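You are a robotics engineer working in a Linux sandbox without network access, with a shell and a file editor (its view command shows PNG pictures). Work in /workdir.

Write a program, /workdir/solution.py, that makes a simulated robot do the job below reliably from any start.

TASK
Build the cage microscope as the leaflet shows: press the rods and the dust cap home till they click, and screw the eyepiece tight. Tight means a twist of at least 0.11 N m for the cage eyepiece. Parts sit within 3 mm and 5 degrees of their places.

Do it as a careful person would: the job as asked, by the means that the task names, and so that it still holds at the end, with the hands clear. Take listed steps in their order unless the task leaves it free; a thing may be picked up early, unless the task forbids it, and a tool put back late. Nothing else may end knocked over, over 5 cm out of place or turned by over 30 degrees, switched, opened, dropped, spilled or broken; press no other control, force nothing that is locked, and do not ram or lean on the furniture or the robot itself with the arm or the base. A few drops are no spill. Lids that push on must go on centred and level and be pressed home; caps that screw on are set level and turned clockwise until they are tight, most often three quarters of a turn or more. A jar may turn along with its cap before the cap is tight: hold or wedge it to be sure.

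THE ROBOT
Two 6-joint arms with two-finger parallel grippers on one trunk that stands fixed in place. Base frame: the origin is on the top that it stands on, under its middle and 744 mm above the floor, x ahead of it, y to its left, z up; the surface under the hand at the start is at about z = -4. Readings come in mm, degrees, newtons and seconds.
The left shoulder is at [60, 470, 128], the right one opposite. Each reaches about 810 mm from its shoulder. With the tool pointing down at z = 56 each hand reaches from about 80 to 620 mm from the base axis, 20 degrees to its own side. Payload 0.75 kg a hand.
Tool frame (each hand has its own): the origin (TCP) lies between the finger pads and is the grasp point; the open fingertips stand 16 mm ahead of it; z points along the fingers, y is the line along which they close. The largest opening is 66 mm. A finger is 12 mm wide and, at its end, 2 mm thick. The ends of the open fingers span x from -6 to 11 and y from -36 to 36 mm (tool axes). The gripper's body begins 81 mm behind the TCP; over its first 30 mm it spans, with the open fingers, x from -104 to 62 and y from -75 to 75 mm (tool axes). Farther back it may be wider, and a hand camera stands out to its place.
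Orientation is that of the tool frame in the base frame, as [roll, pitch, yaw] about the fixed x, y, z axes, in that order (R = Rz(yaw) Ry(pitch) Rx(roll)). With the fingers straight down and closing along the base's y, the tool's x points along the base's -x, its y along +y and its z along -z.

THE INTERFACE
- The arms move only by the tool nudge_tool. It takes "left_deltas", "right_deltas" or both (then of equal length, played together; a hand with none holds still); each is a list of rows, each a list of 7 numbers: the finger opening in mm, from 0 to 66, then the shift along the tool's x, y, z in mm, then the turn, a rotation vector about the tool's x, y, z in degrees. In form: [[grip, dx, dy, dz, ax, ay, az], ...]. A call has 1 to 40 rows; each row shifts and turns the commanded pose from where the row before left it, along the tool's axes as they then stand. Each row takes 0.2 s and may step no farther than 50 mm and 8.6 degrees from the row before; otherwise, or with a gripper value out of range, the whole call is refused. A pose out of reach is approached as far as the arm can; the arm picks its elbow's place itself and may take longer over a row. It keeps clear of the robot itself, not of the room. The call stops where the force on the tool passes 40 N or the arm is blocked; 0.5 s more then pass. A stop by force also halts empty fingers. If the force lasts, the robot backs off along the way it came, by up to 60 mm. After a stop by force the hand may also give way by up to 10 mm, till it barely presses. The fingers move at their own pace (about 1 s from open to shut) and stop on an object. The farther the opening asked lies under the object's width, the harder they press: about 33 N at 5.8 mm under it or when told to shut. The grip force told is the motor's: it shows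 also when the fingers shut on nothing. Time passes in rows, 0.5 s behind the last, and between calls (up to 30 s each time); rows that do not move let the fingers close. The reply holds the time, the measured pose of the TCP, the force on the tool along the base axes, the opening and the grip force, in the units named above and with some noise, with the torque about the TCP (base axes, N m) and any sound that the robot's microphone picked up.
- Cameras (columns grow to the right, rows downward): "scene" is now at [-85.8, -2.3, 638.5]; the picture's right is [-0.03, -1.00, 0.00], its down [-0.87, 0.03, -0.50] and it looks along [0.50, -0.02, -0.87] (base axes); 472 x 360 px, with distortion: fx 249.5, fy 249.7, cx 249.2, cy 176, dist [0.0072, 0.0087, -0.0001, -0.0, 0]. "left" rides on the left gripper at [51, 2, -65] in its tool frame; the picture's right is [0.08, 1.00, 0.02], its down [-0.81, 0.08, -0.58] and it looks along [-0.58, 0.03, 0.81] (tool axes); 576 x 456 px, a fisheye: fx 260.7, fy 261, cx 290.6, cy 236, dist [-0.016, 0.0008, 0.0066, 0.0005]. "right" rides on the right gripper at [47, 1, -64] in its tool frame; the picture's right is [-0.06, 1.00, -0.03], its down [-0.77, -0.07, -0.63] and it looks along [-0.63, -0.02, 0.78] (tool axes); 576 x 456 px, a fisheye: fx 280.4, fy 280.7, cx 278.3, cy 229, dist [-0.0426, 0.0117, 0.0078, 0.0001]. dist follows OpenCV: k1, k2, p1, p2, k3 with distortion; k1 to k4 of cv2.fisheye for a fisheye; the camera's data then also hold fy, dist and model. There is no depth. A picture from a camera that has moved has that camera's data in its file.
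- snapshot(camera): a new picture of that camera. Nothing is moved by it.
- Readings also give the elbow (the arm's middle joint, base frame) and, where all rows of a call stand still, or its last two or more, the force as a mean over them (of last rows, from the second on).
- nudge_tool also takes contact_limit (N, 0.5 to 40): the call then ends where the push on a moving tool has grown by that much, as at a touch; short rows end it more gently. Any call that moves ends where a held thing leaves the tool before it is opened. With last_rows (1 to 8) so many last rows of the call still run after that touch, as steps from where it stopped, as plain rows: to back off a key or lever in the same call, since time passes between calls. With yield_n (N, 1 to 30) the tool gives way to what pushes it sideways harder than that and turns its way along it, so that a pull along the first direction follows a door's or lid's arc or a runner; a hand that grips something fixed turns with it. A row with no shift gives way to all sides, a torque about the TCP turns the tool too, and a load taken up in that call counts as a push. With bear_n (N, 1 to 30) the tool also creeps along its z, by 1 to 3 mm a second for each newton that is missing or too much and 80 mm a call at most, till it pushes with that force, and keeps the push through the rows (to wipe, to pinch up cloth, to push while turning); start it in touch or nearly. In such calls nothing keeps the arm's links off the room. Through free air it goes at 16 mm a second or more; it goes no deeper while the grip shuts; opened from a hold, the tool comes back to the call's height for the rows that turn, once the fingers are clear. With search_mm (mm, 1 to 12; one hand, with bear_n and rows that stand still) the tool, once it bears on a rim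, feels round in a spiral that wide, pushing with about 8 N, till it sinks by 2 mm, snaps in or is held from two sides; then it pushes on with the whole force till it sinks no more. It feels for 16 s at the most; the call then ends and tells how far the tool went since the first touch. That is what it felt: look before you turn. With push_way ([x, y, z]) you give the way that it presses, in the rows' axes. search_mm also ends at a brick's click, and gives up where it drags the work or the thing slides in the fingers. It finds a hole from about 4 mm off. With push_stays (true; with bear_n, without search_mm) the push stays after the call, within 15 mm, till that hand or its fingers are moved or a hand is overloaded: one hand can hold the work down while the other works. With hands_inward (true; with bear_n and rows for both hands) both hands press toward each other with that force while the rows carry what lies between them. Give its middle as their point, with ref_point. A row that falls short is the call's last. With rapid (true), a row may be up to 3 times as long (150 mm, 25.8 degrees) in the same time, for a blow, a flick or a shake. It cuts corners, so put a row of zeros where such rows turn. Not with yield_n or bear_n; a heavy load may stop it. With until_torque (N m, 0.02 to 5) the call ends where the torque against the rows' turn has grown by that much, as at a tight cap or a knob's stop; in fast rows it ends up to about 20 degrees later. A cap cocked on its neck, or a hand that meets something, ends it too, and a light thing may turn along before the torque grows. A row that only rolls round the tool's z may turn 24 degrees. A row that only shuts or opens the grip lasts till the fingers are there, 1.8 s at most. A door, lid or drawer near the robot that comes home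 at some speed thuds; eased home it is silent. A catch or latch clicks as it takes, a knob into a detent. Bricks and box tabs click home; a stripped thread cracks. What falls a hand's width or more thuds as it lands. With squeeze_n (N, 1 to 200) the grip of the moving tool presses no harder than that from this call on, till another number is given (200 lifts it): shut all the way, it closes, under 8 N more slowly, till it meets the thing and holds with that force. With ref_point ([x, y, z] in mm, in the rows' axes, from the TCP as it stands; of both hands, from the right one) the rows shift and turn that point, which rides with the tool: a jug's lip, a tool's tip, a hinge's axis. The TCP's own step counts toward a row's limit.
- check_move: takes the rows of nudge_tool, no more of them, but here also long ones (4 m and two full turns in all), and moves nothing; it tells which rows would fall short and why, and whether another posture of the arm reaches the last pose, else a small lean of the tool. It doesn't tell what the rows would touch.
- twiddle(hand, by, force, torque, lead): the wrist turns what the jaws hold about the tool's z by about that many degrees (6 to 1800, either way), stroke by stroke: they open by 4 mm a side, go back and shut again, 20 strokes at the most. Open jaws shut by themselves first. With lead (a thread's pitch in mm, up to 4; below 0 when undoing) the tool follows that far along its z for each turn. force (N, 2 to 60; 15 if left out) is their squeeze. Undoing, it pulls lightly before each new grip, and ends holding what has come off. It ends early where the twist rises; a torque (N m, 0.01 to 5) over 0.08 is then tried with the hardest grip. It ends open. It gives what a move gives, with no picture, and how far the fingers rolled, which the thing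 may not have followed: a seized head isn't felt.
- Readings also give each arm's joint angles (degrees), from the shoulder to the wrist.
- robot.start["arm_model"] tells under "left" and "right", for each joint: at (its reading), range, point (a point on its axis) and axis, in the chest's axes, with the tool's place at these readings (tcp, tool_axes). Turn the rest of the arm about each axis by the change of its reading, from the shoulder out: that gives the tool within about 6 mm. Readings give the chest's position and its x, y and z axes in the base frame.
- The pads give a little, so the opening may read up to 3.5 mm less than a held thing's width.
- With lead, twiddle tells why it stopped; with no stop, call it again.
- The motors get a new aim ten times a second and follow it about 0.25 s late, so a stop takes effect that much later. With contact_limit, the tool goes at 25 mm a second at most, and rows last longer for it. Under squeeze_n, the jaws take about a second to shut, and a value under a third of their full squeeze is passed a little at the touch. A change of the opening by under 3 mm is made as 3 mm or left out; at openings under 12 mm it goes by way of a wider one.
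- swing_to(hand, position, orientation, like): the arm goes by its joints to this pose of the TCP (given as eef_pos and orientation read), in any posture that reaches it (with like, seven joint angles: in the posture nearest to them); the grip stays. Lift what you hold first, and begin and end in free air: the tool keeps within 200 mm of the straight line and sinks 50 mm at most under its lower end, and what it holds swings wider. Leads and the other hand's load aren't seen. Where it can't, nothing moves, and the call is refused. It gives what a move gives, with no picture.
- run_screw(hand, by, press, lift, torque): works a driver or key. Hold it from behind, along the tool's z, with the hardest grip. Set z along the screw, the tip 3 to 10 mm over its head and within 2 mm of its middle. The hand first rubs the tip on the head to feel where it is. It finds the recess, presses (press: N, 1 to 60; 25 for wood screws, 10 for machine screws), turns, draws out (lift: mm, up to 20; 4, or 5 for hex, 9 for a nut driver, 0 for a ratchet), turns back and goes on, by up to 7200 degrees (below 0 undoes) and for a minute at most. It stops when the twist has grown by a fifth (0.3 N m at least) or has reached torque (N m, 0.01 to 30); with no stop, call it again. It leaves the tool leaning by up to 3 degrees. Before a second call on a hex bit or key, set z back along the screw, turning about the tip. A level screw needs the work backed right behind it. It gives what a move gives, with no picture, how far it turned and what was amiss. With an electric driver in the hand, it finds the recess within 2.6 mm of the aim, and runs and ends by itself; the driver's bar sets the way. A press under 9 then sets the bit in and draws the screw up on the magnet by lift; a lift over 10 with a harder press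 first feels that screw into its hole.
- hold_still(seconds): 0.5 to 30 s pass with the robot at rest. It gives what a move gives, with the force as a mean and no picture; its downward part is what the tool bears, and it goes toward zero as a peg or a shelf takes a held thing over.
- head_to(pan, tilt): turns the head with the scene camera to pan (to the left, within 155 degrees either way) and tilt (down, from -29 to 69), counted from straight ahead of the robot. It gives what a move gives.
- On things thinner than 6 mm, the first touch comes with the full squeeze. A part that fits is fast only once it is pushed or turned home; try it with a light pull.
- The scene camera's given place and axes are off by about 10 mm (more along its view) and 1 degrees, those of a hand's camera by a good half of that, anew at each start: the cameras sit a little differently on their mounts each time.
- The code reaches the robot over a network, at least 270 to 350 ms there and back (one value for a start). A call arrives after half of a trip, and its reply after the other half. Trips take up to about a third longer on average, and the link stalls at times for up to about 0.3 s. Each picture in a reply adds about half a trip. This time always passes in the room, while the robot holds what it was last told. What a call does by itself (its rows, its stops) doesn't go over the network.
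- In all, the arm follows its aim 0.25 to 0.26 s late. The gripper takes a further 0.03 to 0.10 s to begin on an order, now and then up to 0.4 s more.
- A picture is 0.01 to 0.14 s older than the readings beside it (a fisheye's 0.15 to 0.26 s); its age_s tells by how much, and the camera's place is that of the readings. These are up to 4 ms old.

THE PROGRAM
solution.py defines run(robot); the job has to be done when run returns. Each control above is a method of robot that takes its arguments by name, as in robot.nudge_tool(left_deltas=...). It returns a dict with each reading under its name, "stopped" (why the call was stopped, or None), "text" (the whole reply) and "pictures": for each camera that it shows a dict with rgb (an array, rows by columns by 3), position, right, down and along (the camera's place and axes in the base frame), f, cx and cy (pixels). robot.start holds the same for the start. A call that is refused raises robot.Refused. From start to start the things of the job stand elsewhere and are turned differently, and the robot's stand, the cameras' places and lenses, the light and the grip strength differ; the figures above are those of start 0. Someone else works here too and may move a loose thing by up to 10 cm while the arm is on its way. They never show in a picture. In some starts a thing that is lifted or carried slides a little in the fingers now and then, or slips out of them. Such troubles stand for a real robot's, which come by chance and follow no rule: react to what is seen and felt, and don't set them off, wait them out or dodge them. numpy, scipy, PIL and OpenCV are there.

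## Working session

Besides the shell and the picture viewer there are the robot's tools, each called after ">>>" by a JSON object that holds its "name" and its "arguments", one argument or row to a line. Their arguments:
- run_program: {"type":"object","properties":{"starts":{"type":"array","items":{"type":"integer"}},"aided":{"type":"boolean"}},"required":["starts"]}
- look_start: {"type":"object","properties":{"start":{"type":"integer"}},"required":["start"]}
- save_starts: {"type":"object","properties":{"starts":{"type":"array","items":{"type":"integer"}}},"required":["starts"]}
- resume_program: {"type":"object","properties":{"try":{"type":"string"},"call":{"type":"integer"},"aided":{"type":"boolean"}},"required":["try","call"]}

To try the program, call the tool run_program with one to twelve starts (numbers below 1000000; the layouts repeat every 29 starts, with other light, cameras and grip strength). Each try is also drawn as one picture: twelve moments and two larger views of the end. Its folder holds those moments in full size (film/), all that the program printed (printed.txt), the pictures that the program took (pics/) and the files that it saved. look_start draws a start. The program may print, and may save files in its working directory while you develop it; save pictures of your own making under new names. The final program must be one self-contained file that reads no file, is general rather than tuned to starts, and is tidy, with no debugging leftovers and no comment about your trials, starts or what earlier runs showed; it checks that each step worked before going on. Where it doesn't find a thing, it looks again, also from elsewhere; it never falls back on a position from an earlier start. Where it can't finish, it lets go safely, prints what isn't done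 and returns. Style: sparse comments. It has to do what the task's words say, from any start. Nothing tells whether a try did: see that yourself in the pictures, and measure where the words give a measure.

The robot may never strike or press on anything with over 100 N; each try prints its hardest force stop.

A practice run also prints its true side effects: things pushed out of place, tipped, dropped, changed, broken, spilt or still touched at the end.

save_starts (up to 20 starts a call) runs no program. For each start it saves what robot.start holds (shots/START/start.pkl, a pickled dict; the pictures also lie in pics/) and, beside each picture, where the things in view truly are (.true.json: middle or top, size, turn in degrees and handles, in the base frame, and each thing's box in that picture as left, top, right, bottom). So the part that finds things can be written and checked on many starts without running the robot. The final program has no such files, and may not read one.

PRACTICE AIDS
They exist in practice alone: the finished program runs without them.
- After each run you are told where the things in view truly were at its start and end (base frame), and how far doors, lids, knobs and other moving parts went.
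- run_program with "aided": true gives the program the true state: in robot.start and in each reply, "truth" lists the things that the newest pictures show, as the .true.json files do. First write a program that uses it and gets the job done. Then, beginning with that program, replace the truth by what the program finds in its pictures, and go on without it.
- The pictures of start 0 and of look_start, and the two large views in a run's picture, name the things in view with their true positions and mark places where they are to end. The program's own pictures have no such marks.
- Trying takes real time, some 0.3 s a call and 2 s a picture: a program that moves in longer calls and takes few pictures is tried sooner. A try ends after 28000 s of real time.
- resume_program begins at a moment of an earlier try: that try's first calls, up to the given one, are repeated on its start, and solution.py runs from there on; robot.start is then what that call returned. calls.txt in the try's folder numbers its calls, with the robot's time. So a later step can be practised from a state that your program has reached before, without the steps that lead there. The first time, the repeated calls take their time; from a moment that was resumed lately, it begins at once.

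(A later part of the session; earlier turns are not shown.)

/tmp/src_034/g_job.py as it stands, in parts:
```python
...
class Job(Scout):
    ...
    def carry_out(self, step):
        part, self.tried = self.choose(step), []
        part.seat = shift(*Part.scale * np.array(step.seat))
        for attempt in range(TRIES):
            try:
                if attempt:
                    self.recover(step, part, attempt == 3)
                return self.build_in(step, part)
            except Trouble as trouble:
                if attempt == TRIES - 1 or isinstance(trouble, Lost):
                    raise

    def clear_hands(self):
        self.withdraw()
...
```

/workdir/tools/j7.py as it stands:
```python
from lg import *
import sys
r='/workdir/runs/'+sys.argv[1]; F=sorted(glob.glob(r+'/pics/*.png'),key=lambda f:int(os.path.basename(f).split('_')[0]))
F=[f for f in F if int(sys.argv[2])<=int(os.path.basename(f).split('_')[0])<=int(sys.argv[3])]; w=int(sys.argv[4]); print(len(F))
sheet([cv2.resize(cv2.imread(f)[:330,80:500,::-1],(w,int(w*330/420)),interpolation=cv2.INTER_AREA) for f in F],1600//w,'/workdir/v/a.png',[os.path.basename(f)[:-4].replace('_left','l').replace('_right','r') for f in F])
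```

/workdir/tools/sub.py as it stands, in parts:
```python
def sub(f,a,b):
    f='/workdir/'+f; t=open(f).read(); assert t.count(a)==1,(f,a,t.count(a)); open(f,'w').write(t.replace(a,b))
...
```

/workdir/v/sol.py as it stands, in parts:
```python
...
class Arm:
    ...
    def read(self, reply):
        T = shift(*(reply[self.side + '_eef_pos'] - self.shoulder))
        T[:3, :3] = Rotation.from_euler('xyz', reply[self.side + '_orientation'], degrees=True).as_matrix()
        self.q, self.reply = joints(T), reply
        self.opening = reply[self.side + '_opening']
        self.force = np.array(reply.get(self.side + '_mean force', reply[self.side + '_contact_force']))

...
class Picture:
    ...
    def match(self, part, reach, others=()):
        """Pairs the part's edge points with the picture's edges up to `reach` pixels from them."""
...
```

View /workdir/v/a.png

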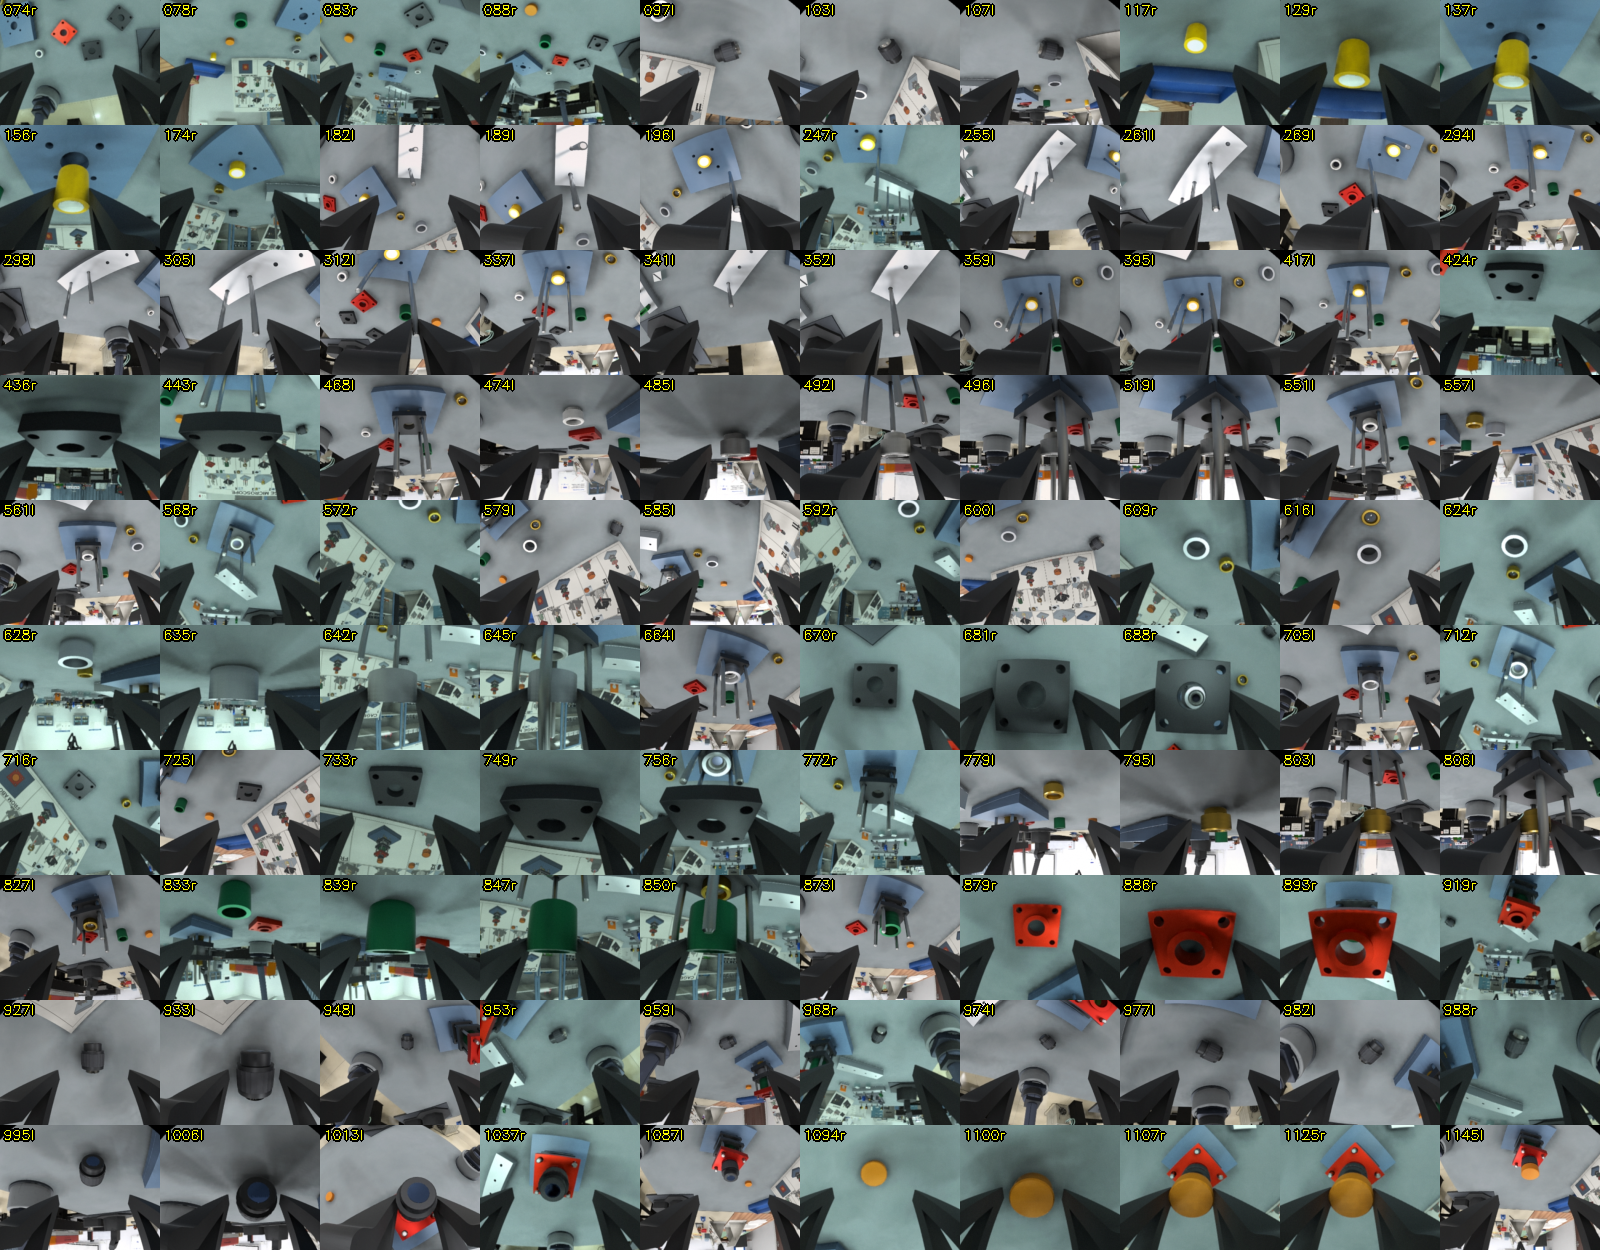

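```bash
cd /workdir/tools; python3 - <<'E'
import glob,re,collections,numpy as np
D=collections.defaultdict(list)
for run in sorted(glob.glob('/workdir/runs/02[789]*')+glob.glob('/workdir/runs/03[013]*')):
    try: t=open(run+'/dev.txt').read()
    except: continue
    for blk in t.split('] take ')[1:]:
        m=re.match(r'(plate|head plate|lamp|dust cap|eyepiece|long tube) \w+ cost \S+ lean (-?\d+)',blk)
        if not m or 'sink '+m[1] not in blk: continue
        pre=blk[:blk.index('sink '+m[1])]; s=re.findall(r'fit base +(\S+)',pre)
        D[m[1],int(m[2])].append((float(s[-1]),blk.count('sink '+m[1])))
for k,v in sorted(D.items()):
    v=np.array(v); print(k,len(v),'score min/med',v[:,0].min(),np.median(v[:,0]).round(2),'tries',dict(sorted(collections.Counter(v[:,1].astype(int).tolist()).items())))
E
python3 j7.py 034_start1021 70 2000 160
```

```text
('dust cap', -30) 2 score min/med 0.77 0.79 tries {1: 2}
('dust cap', 0) 11 score min/med 0.74 0.79 tries {1: 9, 2: 1, 3: 1}
('dust cap', 15) 11 score min/med 0.71 0.76 tries {1: 9, 2: 2}
('dust cap', 30) 10 score min/med 0.65 0.72 tries {1: 9, 2: 1}
('dust cap', 42) 5 score min/med 0.6 0.67 tries {1: 4, 2: 1}
('dust cap', 45) 2 score min/med 0.62 0.64 tries {1: 2}
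('eyepiece', -61) 7 score min/med 0.74 0.78 tries {1: 7}
('eyepiece', -53) 7 score min/med 0.76 0.8 tries {1: 6, 3: 1}
('eyepiece', -45) 4 score min/med 0.74 0.82 tries {1: 4}
('eyepiece', 0) 2 score min/med 0.74 0.75 tries {1: 2}
('eyepiece', 15) 1 score min/med 0.8 0.8 tries {1: 1}
('eyepiece', 45) 17 score min/med 0.66 0.71 tries {1: 16, 2: 1}
('eyepiece', 53) 2 score min/med 0.68 0.68 tries {1: 2}
('eyepiece', 61) 2 score min/med 0.65 0.68 tries {1: 2}
('head plate', -42) 1 score min/med 0.76 0.76 tries {1: 1}
('head plate', -30) 1 score min/med 0.69 0.69 tries {1: 1}
('head plate', 0) 37 score min/med 0.66 0.74 tries {1: 34, 2: 2, 3: 1}
('head plate', 15) 4 score min/med 0.62 0.66 tries {1: 4}
('head plate', 30) 7 score min/med 0.6 0.64 tries {1: 4, 2: 2, 4: 1}
('head plate', 42) 1 score min/med 0.76 0.76 tries {1: 1}
('lamp', -15) 1 score min/med 0.92 0.92 tries {1: 1}
('lamp', 0) 33 score min/med 0.83 0.91 tries {1: 29, 2: 3, 3: 1}
('lamp', 15) 7 score min/med 0.84 0.88 tries {1: 7}
('lamp', 30) 11 score min/med 0.82 0.89 tries {1: 8, 3: 3}
('lamp', 42) 10 score min/med 0.84 0.88 tries {1: 7, 2: 1, 4: 1, 10: 1}
('lamp', 45) 1 score min/med 0.91 0.91 tries {2: 1}
('long tube', -53) 1 score min/med 0.73 0.73 tries {2: 1}
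('long tube', 0) 2 score min/med 0.73 0.73 tries {1: 2}
('long tube', 50) 4 score min/med 0.69 0.72 tries {1: 3, 2: 1}
('long tube', 54) 43 score min/med 0.59 0.71 tries {1: 41, 2: 1, 8: 1}
('long tube', 58) 2 score min/med 0.67 0.69 tries {1: 2}
('plate', -30) 2 score min/med 0.8 0.82 tries {1: 1, 5: 1}
('plate', -15) 1 score min/med 0.86 0.86 tries {1: 1}
('plate', 0) 16 score min/med 0.64 0.74 tries {1: 16}
('plate', 15) 23 score min/med 0.65 0.72 tries {1: 20, 2: 2, 3: 1}
('plate', 30) 33 score min/med 0.6 0.77 tries {1: 30, 2: 3}
('plate', 42) 34 score min/med 0.67 0.8 tries {1: 31, 2: 1, 3: 1, 10: 1}
86
```

View /workdir/v/a.png

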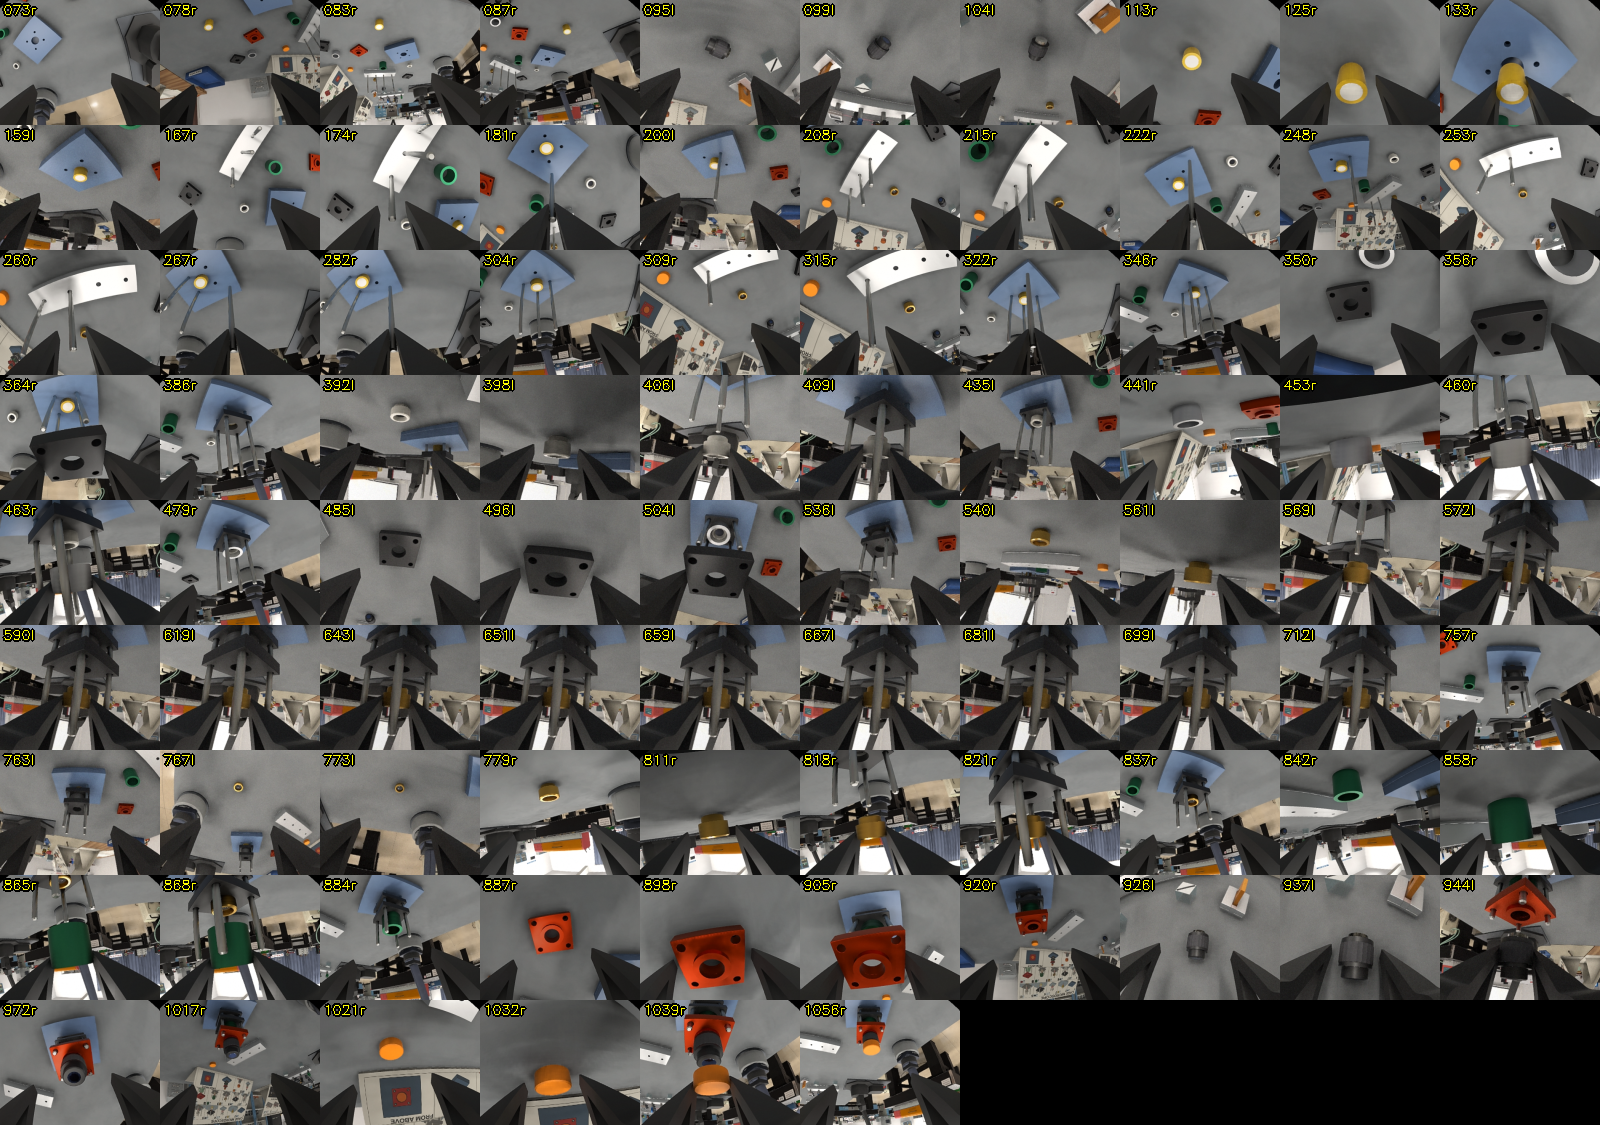

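```bash
cd /workdir/tools; cat > /tmp/ed.py <<'E'
from sub import *
sub('src/g_job.py','''isinstance(trouble, Lost):
                    raise
''','''isinstance(trouble, Lost):
                    raise
                print(f'Trying the {step.name} again: {trouble}')
''')
E
python3 - < /tmp/ed.py; cd ..; python3 tools/build.py; python3 -c "import solution"; md5sum solution.py; rm -rf /tmp/src_035; cp -r src /tmp/src_035
```

```text
34c8e3dfb2e6b8c4cc970695afcb7437  solution.py
```

>>> {"name": "run_program", "arguments": {
  "starts": [1027,1028,1029,1030,1031,1032,1033,1034,1035,1036,1037,1038]
}}

```text
start 1027: the program ran to its end; ended at 1910 s after 859 calls; force stops 0; side effects: none; picture: runs/035_start1027/film.png
truly, at the start (base frame, mm): cage base middle [413.0, 18.0, 5.0], turned 90.0 degrees; lamp puck middle [509.0, -106.0, 8.0], turned -36.0 degrees; cage plate middle [147.0, -169.0, -1.0], turned 113.0 degrees; target cell middle [306.0, -5.0, 2.0], turned -115.0 degrees; short spacer tube middle [180.0, 166.0, 3.0], turned 138.0 degrees; cage plate middle [422.0, -232.0, -1.0], turned 86.0 degrees; objective cell middle [179.0, 44.0, 2.0], turned -150.0 degrees; long spacer tube middle [523.0, -283.0, 9.0], turned -156.0 degrees; head plate middle [491.0, 217.0, 2.0], turned 16.0 degrees; cage rod middle [318.0, 132.0, 57.0], turned 24.0 degrees; cage rod middle [360.0, 128.0, 57.0], turned -79.0 degrees; cage rod middle [399.0, 131.0, 57.0], turned 114.0 degrees; cage rod middle [441.0, 130.0, 57.0], turned 127.0 degrees; cage eyepiece middle [343.0, -218.0, 8.0], turned -54.0 degrees; dust cap middle [399.0, -85.0, 0.0], turned -130.0 degrees; rod stand middle [380.0, 130.0, 7.0], turned -90.0 degrees
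truly, at the end (base frame, mm): cage base middle [391.0, 42.0, 5.0], turned 90.0 degrees; lamp puck middle [392.0, 42.0, 17.0], turned -15.0 degrees; cage plate middle [392.0, 42.0, 37.0], turned -90.0 degrees; short spacer tube middle [391.0, 42.0, 52.0], turned 173.0 degrees; cage plate middle [391.0, 42.0, 67.0], turned -89.0 degrees; long spacer tube middle [392.0, 42.0, 87.0], turned 102.0 degrees; head plate middle [391.0, 42.0, 110.0], turned 0.0 degrees; cage rod middle [373.0, 61.0, 63.0], turned 29.0 degrees; cage rod middle [373.0, 23.0, 63.0], turned -173.0 degrees; cage rod middle [410.0, 23.0, 63.0], turned -7.0 degrees; cage rod middle [410.0, 60.0, 63.0], turned 97.0 degrees; cage eyepiece middle [391.0, 42.0, 131.0], turned -78.0 degrees; dust cap middle [391.0, 41.0, 147.0], turned -175.0 degrees; steering mirror middle [311.0, 489.0, 38.0], turned -88.0 degrees; expander lens middle [366.0, 492.0, 38.0], turned -88.0 degrees; cube platform middle [424.0, 494.0, 27.0], turned -88.0 degrees
Trying the head plate again: the head plate is not where it was
The microscope is built.

start 1028: the program ran to its end; ended at 1667 s after 756 calls; force stops 0; side effects: none; picture: runs/035_start1028/film.png
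truly, at the start (base frame, mm): cage base middle [321.0, 0.0, 10.0], turned -81.0 degrees; lamp puck middle [113.0, 164.0, 13.0], turned 117.0 degrees; cage plate middle [469.0, 73.0, 4.0], turned -60.0 degrees; target cell middle [181.0, -15.0, 7.0], turned 134.0 degrees; short spacer tube middle [460.0, -157.0, 8.0], turned 101.0 degrees; cage plate middle [211.0, 111.0, 4.0], turned 5.0 degrees; objective cell middle [409.0, 328.0, 7.0], turned 67.0 degrees; long spacer tube middle [464.0, 222.0, 14.0], turned -168.0 degrees; head plate middle [356.0, -282.0, 7.0], turned -38.0 degrees; cage rod middle [312.0, 227.0, 66.0], turned -81.0 degrees; cage rod middle [349.0, 204.0, 66.0], turned -139.0 degrees; cage rod middle [393.0, 189.0, 66.0], turned -82.0 degrees; cage rod middle [434.0, 167.0, 66.0], turned -128.0 degrees; cage eyepiece middle [357.0, -125.0, 13.0], turned -154.0 degrees; dust cap middle [274.0, -147.0, 5.0], turned -13.0 degrees; beam splitter cube middle [293.0, 373.0, 11.0], turned 43.0 degrees
truly, at the end (base frame, mm): cage base middle [321.0, 0.0, 10.0], turned -81.0 degrees; lamp puck middle [321.0, 0.0, 23.0], turned -84.0 degrees; cage plate middle [321.0, -1.0, 76.0], turned -81.0 degrees; short spacer tube middle [320.0, -1.0, 60.0], turned 131.0 degrees; cage plate middle [321.0, -1.0, 44.0], turned -80.0 degrees; long spacer tube middle [320.0, 0.0, 98.0], turned 7.0 degrees; head plate middle [321.0, 0.0, 122.0], turned 99.0 degrees; cage rod middle [344.0, -17.0, 72.0], turned 125.0 degrees; cage rod middle [298.0, 16.0, 72.0], turned 84.0 degrees; cage rod middle [338.0, 22.0, 72.0], turned -131.0 degrees; cage rod middle [305.0, -23.0, 72.0], turned -138.0 degrees; cage eyepiece middle [321.0, 0.0, 145.0], turned -21.0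 degrees; dust cap middle [321.0, 0.0, 162.0], turned -124.0 degrees; steering mirror middle [339.0, 484.0, 46.0], turned -88.0 degrees; expander lens middle [398.0, 486.0, 46.0], turned -88.0 degrees; phase plate holder middle [275.0, 482.0, 32.0], turned -88.0 degrees
Trying the plate again: the plate is not where it was
The microscope is built.

start 1029: the program ran to its end; ended at 1528 s after 728 calls; force stops 0; side effects: none; picture: runs/035_start1029/film.png
truly, at the start (base frame, mm): cage base middle [319.0, 48.0, 10.0], turned 178.0 degrees; lamp puck middle [54.0, 80.0, 13.0], turned 8.0 degrees; cage plate middle [432.0, 23.0, 4.0], turned -99.0 degrees; target cell middle [150.0, 54.0, 7.0], turned -134.0 degrees; short spacer tube middle [335.0, -334.0, 8.0], turned 136.0 degrees; cage plate middle [311.0, -181.0, 4.0], turned -148.0 degrees; objective cell middle [245.0, -111.0, 7.0], turned 137.0 degrees; long spacer tube middle [174.0, -164.0, 14.0], turned 131.0 degrees; head plate middle [500.0, -172.0, 6.0], turned -44.0 degrees; cage rod middle [245.0, 212.0, 68.0], turned -106.0 degrees; cage rod middle [291.0, 201.0, 68.0], turned -74.0 degrees; cage rod middle [333.0, 184.0, 68.0], turned -146.0 degrees; cage rod middle [377.0, 171.0, 68.0], turned -137.0 degrees; cage eyepiece middle [423.0, 320.0, 13.0], turned 14.0 degrees; dust cap middle [518.0, -31.0, 5.0], turned -87.0 degrees; phase plate middle [364.0, 393.0, 24.0], turned -144.0 degrees
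truly, at the end (base frame, mm): cage base middle [319.0, 48.0, 10.0], turned 178.0 degrees; cage plate middle [319.0, 49.0, 78.0], turned -91.0 degrees; short spacer tube middle [318.0, 49.0, 62.0], turned 1.0 degrees; cage plate middle [319.0, 49.0, 45.0], turned 89.0 degrees; long spacer tube middle [321.0, 49.0, 101.0], turned 101.0 degrees; head plate middle [319.0, 48.0, 126.0], turned 88.0 degrees; cage rod middle [340.0, 69.0, 74.0], turned -53.0 degrees; cage rod middle [339.0, 27.0, 74.0], turned 20.0 degrees; cage rod middle [298.0, 28.0, 74.0], turned 148.0 degrees; cage rod middle [299.0, 70.0, 74.0], turned -54.0 degrees; cage eyepiece middle [319.0, 48.0, 150.0], turned -125.0 degrees; dust cap middle [319.0, 48.0, 168.0], turned 15.0 degrees; expander lens middle [344.0, 494.0, 48.0], turned -88.0 degrees; steering mirror middle [281.0, 492.0, 48.0], turned -88.0 degrees; cube platform middle [409.0, 496.0, 35.0], turned -88.0 degrees; phase plate middle [364.0, 393.0, 24.0], turned -144.0 degrees
The microscope is built.

start 1030: the program ran to its end; ended at 1758 s after 821 calls; force stops 0; side effects: none; picture: runs/035_start1030/film.png
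truly, at the start (base frame, mm): cage base middle [147.0, -35.0, 5.0], turned -82.0 degrees; lamp puck middle [497.0, -57.0, 8.0], turned 154.0 degrees; cage plate middle [267.0, -181.0, -2.0], turned -91.0 degrees; target cell middle [163.0, -210.0, 1.0], turned 21.0 degrees; short spacer tube middle [303.0, -76.0, 2.0], turned -62.0 degrees; cage plate middle [330.0, -328.0, -2.0], turned 120.0 degrees; objective cell middle [308.0, 207.0, 1.0], turned -71.0 degrees; long spacer tube middle [336.0, -206.0, 9.0], turned 103.0 degrees; head plate middle [386.0, 17.0, 1.0], turned 95.0 degrees; cage rod middle [328.0, 115.0, 64.0], turned -63.0 degrees; cage rod middle [374.0, 122.0, 64.0], turned -81.0 degrees; cage rod middle [422.0, 130.0, 64.0], turned -81.0 degrees; cage rod middle [469.0, 139.0, 64.0], turned -46.0 degrees; cage eyepiece middle [492.0, 292.0, 8.0], turned -98.0 degrees; dust cap middle [289.0, 9.0, -1.0], turned -127.0 degrees; rod stand middle [400.0, 124.0, 7.0], turned -80.0 degrees
truly, at the end (base frame, mm): cage base middle [147.0, -35.0, 5.0], turned -82.0 degrees; cage plate middle [147.0, -35.0, 75.0], turned -81.0 degrees; cage plate middle [147.0, -35.0, 41.0], turned -81.0 degrees; long spacer tube middle [145.0, -35.0, 99.0], turned -52.0 degrees; head plate middle [147.0, -35.0, 125.0], turned -82.0 degrees; cage rod middle [165.0, -11.0, 71.0], turned 129.0 degrees; cage rod middle [123.0, -17.0, 71.0], turned 53.0 degrees; cage rod middle [171.0, -53.0, 71.0], turned -81.0 degrees; cage eyepiece middle [147.0, -35.0, 149.0], turned -10.0 degrees; dust cap middle [147.0, -35.0, 167.0], turned -104.0 degrees; steering mirror middle [344.0, 502.0, 40.0], turned -101.0 degrees; expander lens middle [403.0, 491.0, 40.0], turned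 -101.0 degrees; phase plate holder middle [280.0, 515.0, 27.0], turned -101.0 degrees; cube platform middle [465.0, 478.0, 28.0], turned -101.0 degrees; post stand middle [372.0, 497.0, 6.0], turned -101.0 degrees; beam splitter cube middle [261.0, 411.0, 5.0], turned 3.0 degrees
Trying the plate again: stopped in row 5 (right hand): the held thing left the tool; the commanded pose is now the measured one
The microscope is built.

start 1031: the program ran to its end; ended at 1963 s after 885 calls; force stops 0; side effects: none; picture: runs/035_start1031/film.png
truly, at the start (base frame, mm): cage base middle [343.0, -204.0, 11.0], turned 80.0 degrees; lamp puck middle [366.0, 100.0, 14.0], turned 79.0 degrees; cage plate middle [216.0, -284.0, 5.0], turned 137.0 degrees; target cell middle [474.0, 9.0, 8.0], turned 24.0 degrees; short spacer tube middle [248.0, -522.0, 9.0], turned 156.0 degrees; cage plate middle [452.0, -326.0, 5.0], turned 159.0 degrees; objective cell middle [150.0, -237.0, 8.0], turned -130.0 degrees; long spacer tube middle [315.0, -489.0, 15.0], turned -162.0 degrees; head plate middle [103.0, -331.0, 7.0], turned 71.0 degrees; cage rod middle [175.0, -84.0, 66.0], turned -19.0 degrees; cage rod middle [219.0, -70.0, 66.0], turned -33.0 degrees; cage rod middle [259.0, -55.0, 66.0], turned 171.0 degrees; cage rod middle [300.0, -38.0, 66.0], turned 100.0 degrees; cage eyepiece middle [389.0, -388.0, 14.0], turned 109.0 degrees; dust cap middle [495.0, -144.0, 6.0], turned -155.0 degrees; rod stand middle [238.0, -62.0, 13.0], turned -71.0 degrees
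truly, at the end (base frame, mm): cage base middle [343.0, -204.0, 11.0], turned 80.0 degrees; cage plate middle [343.0, -204.0, 44.0], turned -10.0 degrees; short spacer tube middle [343.0, -204.0, 60.0], turned -169.0 degrees; cage plate middle [343.0, -204.0, 76.0], turned -9.0 degrees; long spacer tube middle [343.0, -205.0, 98.0], turned 68.0 degrees; head plate middle [343.0, -204.0, 122.0], turned -11.0 degrees; cage rod middle [327.0, -181.0, 72.0], turned 19.0 degrees; cage rod middle [320.0, -220.0, 72.0], turned 19.0 degrees; cage rod middle [359.0, -227.0, 72.0], turned -45.0 degrees; cage rod middle [366.0, -188.0, 72.0], turned -115.0 degrees; cage eyepiece middle [343.0, -204.0, 145.0], turned 104.0 degrees; dust cap middle [343.0, -204.0, 162.0], turned -17.0 degrees; steering mirror middle [255.0, 305.0, 43.0], turned -100.0 degrees; expander lens middle [309.0, 295.0, 43.0], turned -100.0 degrees; cube platform middle [366.0, 285.0, 32.0], turned -100.0 degrees; phase plate holder middle [196.0, 316.0, 31.0], turned -100.0 degrees
Trying the target cell again: the target cell is not where it was
Trying the head plate again: stopped in row 7 (right hand): the held thing left the tool; the commanded pose is now the measured one
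Trying the head plate again: the base is not where it was
Trying the eyepiece again: stopped in row 6 (right hand): the held thing left the tool; the commanded pose is now the measured one
The microscope is built.

start 1032: the program ran to its end; ended at 1725 s after 813 calls; force stops 0; side effects: none; picture: runs/035_start1032/film.png
truly, at the start (base frame, mm): cage base middle [338.0, -63.0, 4.0], turned 97.0 degrees; lamp puck middle [222.0, -30.0, 7.0], turned 124.0 degrees; cage plate middle [102.0, -83.0, -2.0], turned -73.0 degrees; target cell middle [384.0, 229.0, 1.0], turned 149.0 degrees; short spacer tube middle [440.0, 199.0, 2.0], turned -6.0 degrees; cage plate middle [444.0, 2.0, -2.0], turned 169.0 degrees; objective cell middle [496.0, -107.0, 1.0], turned 122.0 degrees; long spacer tube middle [219.0, -91.0, 8.0], turned 10.0 degrees; head plate middle [155.0, -323.0, 1.0], turned 141.0 degrees; cage rod middle [220.0, 43.0, 60.0], turned -74.0 degrees; cage rod middle [263.0, 55.0, 60.0], turned -74.0 degrees; cage rod middle [309.0, 67.0, 60.0], turned -105.0 degrees; cage rod middle [349.0, 76.0, 60.0], turned -108.0 degrees; cage eyepiece middle [422.0, -335.0, 7.0], turned 67.0 degrees; dust cap middle [554.0, 176.0, -1.0], turned 34.0 degrees; rod stand middle [286.0, 60.0, 6.0], turned -74.0 degrees
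truly, at the end (base frame, mm): cage base middle [338.0, -63.0, 4.0], turned 97.0 degrees; lamp puck middle [338.0, -63.0, 17.0], turned 118.0 degrees; cage plate middle [338.0, -63.0, 70.0], turned -82.0 degrees; short spacer tube middle [337.0, -62.0, 54.0], turned -163.0 degrees; cage plate middle [338.0, -63.0, 38.0], turned -82.0 degrees; long spacer tube middle [337.0, -63.0, 92.0], turned -145.0 degrees; head plate middle [338.0, -63.0, 117.0], turned -83.0 degrees; cage rod middle [355.0, -41.0, 66.0], turned -113.0 degrees; cage rod middle [316.0, -46.0, 66.0], turned -104.0 degrees; cage rod middle [321.0, -86.0, 66.0], turned -38.0 degrees; cage rod middle [360.0, -80.0, 66.0], turned -76.0 degrees; cage eyepiece middle [338.0, -63.0, 139.0], turned -138.0 degrees; dust cap middle [338.0, -63.0, 156.0], turned 71.0 degrees; steering mirror middle [366.0, 440.0, 43.0], turned -94.0 degrees; phase plate holder middle [297.0, 444.0, 29.0], turned -94.0 degrees; expander lens middle [429.0, 436.0, 43.0], turned -94.0 degrees
Trying the plate again: the plate is not where it was
The microscope is built.

start 1033: the program ran to its end; ended at 1888 s after 925 calls; force stops 0; side effects: none; picture: runs/035_start1033/film.png
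truly, at the start (base frame, mm): cage base middle [265.0, 107.0, 9.0], turned -174.0 degrees; lamp puck middle [172.0, 82.0, 12.0], turned -124.0 degrees; cage plate middle [474.0, 334.0, 4.0], turned -40.0 degrees; target cell middle [121.0, 211.0, 6.0], turned -65.0 degrees; short spacer tube middle [441.0, -184.0, 7.0], turned -20.0 degrees; cage plate middle [423.0, 43.0, 4.0], turned 165.0 degrees; objective cell middle [476.0, -259.0, 6.0], turned -133.0 degrees; long spacer tube middle [350.0, -112.0, 13.0], turned 29.0 degrees; head plate middle [66.0, -217.0, 6.0], turned -4.0 degrees; cage rod middle [234.0, 273.0, 63.0], turned -119.0 degrees; cage rod middle [275.0, 264.0, 63.0], turned -105.0 degrees; cage rod middle [316.0, 253.0, 63.0], turned -105.0 degrees; cage rod middle [356.0, 239.0, 63.0], turned -135.0 degrees; cage eyepiece middle [241.0, -254.0, 12.0], turned 109.0 degrees; dust cap middle [65.0, -100.0, 5.0], turned -61.0 degrees; rod stand middle [296.0, 257.0, 11.0], turned -105.0 degrees
truly, at the end (base frame, mm): cage base middle [265.0, 107.0, 9.0], turned -174.0 degrees; cage plate middle [264.0, 107.0, 73.0], turned 6.0 degrees; short spacer tube middle [265.0, 107.0, 57.0], turned -178.0 degrees; cage plate middle [265.0, 107.0, 42.0], turned -175.0 degrees; long spacer tube middle [265.0, 107.0, 94.0], turned -84.0 degrees; head plate middle [265.0, 107.0, 117.0], turned -84.0 degrees; cage rod middle [286.0, 90.0, 69.0], turned -68.0 degrees; cage rod middle [248.0, 86.0, 69.0], turned 176.0 degrees; cage rod middle [244.0, 125.0, 69.0], turned 105.0 degrees; cage rod middle [282.0, 128.0, 69.0], turned -158.0 degrees; cage eyepiece middle [265.0, 107.0, 139.0], turned -19.0 degrees; dust cap middle [265.0, 107.0, 155.0],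 turned -131.0 degrees; steering mirror middle [309.0, 548.0, 48.0], turned -109.0 degrees; expander lens middle [368.0, 528.0, 48.0], turned -109.0 degrees; cube platform middle [429.0, 507.0, 35.0], turned -109.0 degrees; phase plate middle [382.0, 429.0, 28.0], turned -43.0 degrees
The microscope is built.

start 1034: the program ran to its end; ended at 2085 s after 988 calls; force stops 0; side effects: none; picture: runs/035_start1034/film.png
truly, at the start (base frame, mm): cage base middle [296.0, -171.0, 4.0], turned 68.0 degrees; lamp puck middle [392.0, 76.0, 7.0], turned -7.0 degrees; cage plate middle [231.0, -450.0, -1.0], turned 74.0 degrees; target cell middle [259.0, 178.0, 2.0], turned -41.0 degrees; short spacer tube middle [398.0, -320.0, 2.0], turned 113.0 degrees; cage plate middle [105.0, -301.0, -1.0], turned -121.0 degrees; objective cell middle [45.0, -108.0, 2.0], turned 118.0 degrees; long spacer tube middle [417.0, -393.0, 8.0], turned -71.0 degrees; head plate middle [468.0, -165.0, 1.0], turned 74.0 degrees; cage rod middle [300.0, 9.0, 58.0], turned -92.0 degrees; cage rod middle [343.0, 6.0, 58.0], turned -79.0 degrees; cage rod middle [385.0, 6.0, 58.0], turned -39.0 degrees; cage rod middle [428.0, 3.0, 58.0], turned -66.0 degrees; cage eyepiece middle [199.0, -306.0, 7.0], turned 33.0 degrees; dust cap middle [196.0, -47.0, 0.0], turned 36.0 degrees; rod stand middle [365.0, 5.0, 6.0], turned -94.0 degrees
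truly, at the end (base frame, mm): cage base middle [296.0, -171.0, 4.0], turned 68.0 degrees; cage plate middle [296.0, -171.0, 67.0], turned 158.0 degrees; short spacer tube middle [296.0, -171.0, 52.0], turned 133.0 degrees; cage plate middle [297.0, -171.0, 37.0], turned -112.0 degrees; objective cell middle [295.0, -171.0, 76.0], turned 55.0 degrees; long spacer tube middle [295.0, -170.0, 88.0], turned 122.0 degrees; head plate middle [296.0, -171.0, 112.0], turned -112.0 degrees; cage rod middle [286.0, -146.0, 64.0], turned 145.0 degrees; cage rod middle [271.0, -181.0, 64.0], turned 147.0 degrees; cage rod middle [307.0, -196.0, 64.0], turned 72.0 degrees; cage rod middle [321.0, -160.0, 64.0], turned 59.0 degrees; cage eyepiece middle [296.0, -171.0, 133.0], turned 148.0 degrees; dust cap middle [296.0, -171.0, 149.0], turned 108.0 degrees; steering mirror middle [339.0, 383.0, 42.0], turned -103.0 degrees; expander lens middle [398.0, 369.0, 42.0], turned -103.0 degrees; phase plate holder middle [274.0, 398.0, 28.0], turned -103.0 degrees
Trying the plate again: stopped in row 3 (right hand): the held thing left the tool; the commanded pose is now the measured one
Trying the plate again: the plate is not where it was
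The microscope is built.

start 1035: the program ran to its end; ended at 1484 s after 702 calls; force stops 0; side effects: none; picture: runs/035_start1035/film.png
truly, at the start (base frame, mm): cage base middle [306.0, -67.0, 12.0], turned -101.0 degrees; lamp puck middle [199.0, -288.0, 15.0], turned -81.0 degrees; cage plate middle [162.0, -184.0, 6.0], turned 132.0 degrees; target cell middle [432.0, 65.0, 9.0], turned -14.0 degrees; short spacer tube middle [201.0, 292.0, 10.0], turned 76.0 degrees; cage plate middle [321.0, -265.0, 6.0], turned 61.0 degrees; objective cell middle [447.0, -125.0, 9.0], turned 155.0 degrees; long spacer tube middle [197.0, 164.0, 16.0], turned -97.0 degrees; head plate middle [479.0, -44.0, 8.0], turned 126.0 degrees; cage rod middle [171.0, 81.0, 71.0], turned -138.0 degrees; cage rod middle [217.0, 73.0, 71.0], turned 78.0 degrees; cage rod middle [264.0, 64.0, 71.0], turned 162.0 degrees; cage rod middle [311.0, 55.0, 71.0], turned 75.0 degrees; cage eyepiece middle [485.0, -287.0, 15.0], turned -9.0 degrees; dust cap middle [439.0, 251.0, 7.0], turned -126.0 degrees; rod stand middle [241.0, 68.0, 14.0], turned -100.0 degrees
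truly, at the end (base frame, mm): cage base middle [306.0, -67.0, 12.0], turned -101.0 degrees; lamp puck middle [307.0, -68.0, 25.0], turned 145.0 degrees; cage plate middle [306.0, -68.0, 81.0], turned 169.0 degrees; short spacer tube middle [306.0, -66.0, 64.0], turned -163.0 degrees; cage plate middle [306.0, -67.0, 48.0], turned -102.0 degrees; long spacer tube middle [306.0, -68.0, 104.0], turned 12.0 degrees; head plate middle [306.0, -67.0, 130.0], turned 78.0 degrees; cage rod middle [281.0, -84.0, 77.0], turned -131.0 degrees; cage rod middle [290.0, -42.0, 77.0], turned 53.0 degrees; cage rod middle [323.0, -92.0, 77.0], turned 176.0 degrees; cage rod middle [331.0, -51.0, 77.0], turned 85.0 degrees; cage eyepiece middle [306.0, -67.0, 154.0], turned 113.0 degrees; dust cap middle [306.0, -67.0, 172.0], turned 89.0 degrees; steering mirror middle [286.0, 448.0, 47.0], turned -96.0 degrees; expander lens middle [344.0, 441.0, 47.0], turned -96.0 degrees; cube platform middle [405.0, 435.0, 35.0], turned -96.0 degrees
The microscope is built.

start 1036: the program ran to its end; ended at 1753 s after 821 calls; force stops 0; side effects: none; picture: runs/035_start1036/film.png
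truly, at the start (base frame, mm): cage base middle [312.0, 12.0, 4.0], turned 15.0 degrees; lamp puck middle [188.0, -290.0, 6.0], turned 80.0 degrees; cage plate middle [415.0, -287.0, -2.0], turned 9.0 degrees; target cell middle [488.0, 201.0, 1.0], turned 4.0 degrees; short spacer tube middle [314.0, -106.0, 2.0], turned 98.0 degrees; cage plate middle [69.0, -86.0, -2.0], turned -162.0 degrees; objective cell middle [92.0, 235.0, 1.0], turned -105.0 degrees; long spacer tube middle [372.0, 298.0, 7.0], turned 59.0 degrees; head plate middle [225.0, -231.0, 0.0], turned -30.0 degrees; cage rod middle [282.0, 169.0, 58.0], turned -137.0 degrees; cage rod middle [326.0, 172.0, 58.0], turned -91.0 degrees; cage rod middle [371.0, 169.0, 58.0], turned -95.0 degrees; cage rod middle [412.0, 166.0, 58.0], turned -120.0 degrees; cage eyepiece middle [451.0, -63.0, 6.0], turned 44.0 degrees; dust cap middle [181.0, -81.0, -1.0], turned 19.0 degrees; cage parts tray middle [527.0, -414.0, 8.0], turned -140.0 degrees
truly, at the end (base frame, mm): cage base middle [312.0, 12.0, 4.0], turned 15.0 degrees; cage plate middle [312.0, 13.0, 36.0], turned 106.0 degrees; short spacer tube middle [312.0, 13.0, 52.0], turned -68.0 degrees; cage plate middle [312.0, 12.0, 67.0], turned -164.0 degrees; long spacer tube middle [312.0, 13.0, 88.0], turned -105.0 degrees; head plate middle [312.0, 13.0, 112.0], turned 105.0 degrees; cage rod middle [336.0, -1.0, 63.0], turned -44.0 degrees; cage rod middle [326.0, 36.0, 63.0], turned 87.0 degrees; cage rod middle [288.0, 26.0, 63.0], turned 112.0 degrees; cage rod middle [299.0, -11.0, 63.0], turned -107.0 degrees; cage eyepiece middle [312.0, 13.0, 134.0], turned -12.0 degrees; dust cap middle [312.0, 13.0, 150.0], turned -101.0 degrees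; steering mirror middle [316.0, 525.0, 36.0], turned -110.0 degrees; expander lens middle [367.0, 506.0, 36.0], turned -110.0 degrees; cube platform middle [421.0, 486.0, 25.0], turned -110.0 degrees; phase plate holder middle [260.0, 546.0, 24.0], turned -110.0 degrees
The microscope is built.

start 1037: the program ran to its end; ended at 1729 s after 824 calls; force stops 0; side effects: none; picture: runs/035_start1037/film.png
truly, at the start (base frame, mm): cage base middle [274.0, -13.0, 9.0], turned -173.0 degrees; lamp puck middle [286.0, -184.0, 12.0], turned 75.0 degrees; cage plate middle [328.0, -260.0, 3.0], turned -11.0 degrees; target cell middle [136.0, -40.0, 6.0], turned -134.0 degrees; short spacer tube middle [403.0, 241.0, 7.0], turned 122.0 degrees; cage plate middle [149.0, -296.0, 3.0], turned -150.0 degrees; objective cell middle [415.0, -92.0, 6.0], turned -94.0 degrees; long spacer tube middle [367.0, 117.0, 13.0], turned -45.0 degrees; head plate middle [264.0, 249.0, 5.0], turned 170.0 degrees; cage rod middle [164.0, 157.0, 63.0], turned -63.0 degrees; cage rod middle [207.0, 153.0, 63.0], turned 59.0 degrees; cage rod middle [250.0, 149.0, 63.0], turned -80.0 degrees; cage rod middle [293.0, 145.0, 63.0], turned 17.0 degrees; cage eyepiece middle [164.0, -181.0, 12.0], turned 0.0 degrees; dust cap middle [481.0, 40.0, 4.0], turned -109.0 degrees; rod stand middle [228.0, 151.0, 11.0], turned -95.0 degrees
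truly, at the end (base frame, mm): cage base middle [274.0, -13.0, 9.0], turned -173.0 degrees; lamp puck middle [275.0, -13.0, 21.0], turned -66.0 degrees; cage plate middle [274.0, -13.0, 41.0], turned -82.0 degrees; short spacer tube middle [273.0, -14.0, 57.0], turned 70.0 degrees; cage plate middle [274.0, -13.0, 72.0], turned 98.0 degrees; long spacer tube middle [274.0, -11.0, 93.0], turned -51.0 degrees; head plate middle [274.0, -12.0, 117.0], turned -173.0 degrees; cage rod middle [296.0, -29.0, 68.0], turned 44.0 degrees; cage rod middle [257.0, -34.0, 68.0], turned 156.0 degrees; cage rod middle [253.0, 4.0, 68.0], turned -67.0 degrees; cage rod middle [291.0, 9.0, 68.0], turned 97.0 degrees; cage eyepiece middle [274.0, -12.0, 138.0], turned 141.0 degrees; dust cap middle [274.0, -13.0, 155.0], turned 139.0 degrees; steering mirror middle [299.0, 498.0, 42.0], turned -95.0 degrees; expander lens middle [355.0, 493.0, 42.0], turned -95.0 degrees; cube platform middle [413.0, 488.0, 31.0], turned -95.0 degrees
Trying the short tube again: the short tube is not where it was
The microscope is built.

start 1038: the program ran to its end; ended at 1693 s after 774 calls; force stops 0; side effects: none; picture: runs/035_start1038/film.png
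truly, at the start (base frame, mm): cage base middle [262.0, -52.0, 3.0], turned 171.0 degrees; lamp puck middle [41.0, -160.0, 6.0], turned -133.0 degrees; cage plate middle [56.0, -255.0, -3.0], turned -126.0 degrees; target cell middle [410.0, -304.0, 0.0], turned -144.0 degrees; short spacer tube middle [399.0, -96.0, 1.0], turned 136.0 degrees; cage plate middle [202.0, -275.0, -3.0], turned 51.0 degrees; objective cell middle [180.0, -141.0, 0.0], turned 18.0 degrees; long spacer tube middle [109.0, 218.0, 7.0], turned 129.0 degrees; head plate middle [275.0, -354.0, 0.0], turned -136.0 degrees; cage rod middle [223.0, 80.0, 58.0], turned -87.0 degrees; cage rod middle [267.0, 69.0, 58.0], turned -85.0 degrees; cage rod middle [308.0, 59.0, 58.0], turned -50.0 degrees; cage rod middle [352.0, 49.0, 58.0], turned -69.0 degrees; cage eyepiece middle [315.0, -192.0, 6.0], turned 158.0 degrees; dust cap middle [415.0, 59.0, -2.0], turned 76.0 degrees; rod stand middle [288.0, 62.0, 5.0], turned -104.0 degrees
truly, at the end (base frame, mm): cage base middle [262.0, -52.0, 3.0], turned 171.0 degrees; lamp puck middle [262.0, -52.0, 16.0], turned -97.0 degrees; cage plate middle [262.0, -52.0, 68.0], turned -9.0 degrees; short spacer tube middle [262.0, -51.0, 52.0], turned 173.0 degrees; cage plate middle [262.0, -52.0, 37.0], turned 81.0 degrees; long spacer tube middle [262.0, -51.0, 90.0], turned 179.0 degrees; head plate middle [262.0, -52.0, 114.0], turned -99.0 degrees; cage rod middle [240.0, -68.0, 64.0], turned -86.0 degrees; cage rod middle [246.0, -29.0, 64.0], turned -143.0 degrees; cage rod middle [279.0, -74.0, 64.0], turned 19.0 degrees; cage rod middle [285.0, -36.0, 64.0], turned -91.0 degrees; cage eyepiece middle [262.0, -52.0, 136.0], turned 106.0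 degrees; dust cap middle [262.0, -52.0, 153.0], turned -10.0 degrees; steering mirror middle [283.0, 390.0, 37.0], turned -93.0 degrees; expander lens middle [340.0, 387.0, 37.0], turned -93.0 degrees; cube platform middle [398.0, 385.0, 25.0], turned -93.0 degrees
Trying the objective again: the objective is not where it was
The microscope is built.
```

```bash
cd /workdir && md5sum solution.py && wc -l solution.py && ls runs | tail -30 && sed -n 1,60p tools/lg.py
```

```text
34c8e3dfb2e6b8c4cc970695afcb7437  solution.py
1638 solution.py
033_start72
033_start76
033_start78
033_start84
033_start86
033_start94
034_start1015
034_start1016
034_start1017
034_start1018
034_start1019
034_start1020
034_start1021
034_start1022
034_start1023
034_start1024
034_start1025
034_start1026
035_start1027
035_start1028
035_start1029
035_start1030
035_start1031
035_start1032
035_start1033
035_start1034
035_start1035
035_start1036
035_start1037
035_start1038
import pickle,cv2,numpy as np,glob,os
def find(run):
    if os.path.isdir(str(run)): return run
    return sorted(glob.glob(f'/workdir/runs/{int(run):03d}_*'))[0]
def load(run):
    p=glob.glob(find(run)+'/**/log.pkl',recursive=True)[0]; out=[]
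    with open(p,'rb') as f:
        while True:
            try: out.append(pickle.load(f))
            except Exception: break
    return out
def dec(p): 
    return {**p,'rgb':cv2.imdecode(p['rgb'],1)} if p['rgb'].ndim<3 else p
def sheet(ims,cols,path,labels=None):
    h=max(i.shape[0] for i in ims);w=max(i.shape[1] for i in ims);rows=-(-len(ims)//cols)
    M=np.zeros((rows*h,cols*w,3),np.uint8)
    for k,i in enumerate(ims):
        y,x=k//cols*h,k%cols*w; M[y:y+i.shape[0],x:x+i.shape[1]]=i if i.ndim==3 else i[...,None]
        if labels:
            cv2.putText(M,str(labels[k]),(x+3,y+14),0,0.45,(0,0,0),3); cv2.putText(M,str(labels[k]),(x+3,y+14),0,0.45,(255,255,0),1)
    cv2.imwrite(path,M[...,::-1])
def snaps(run):
    out=[];tag='';last=None
    for n,name,kw,r in load(run):
        if name=='note:snap': tag=kw['what']
        elif name=='snapshot': out.append(dict(n=n,tag=tag,h=kw['camera'],pic=dec(list(r['pictures'].values())[0]),r=last,truth=r.get('truth')))
        elif 'left_eef_pos' in r: last=r
    return out
```

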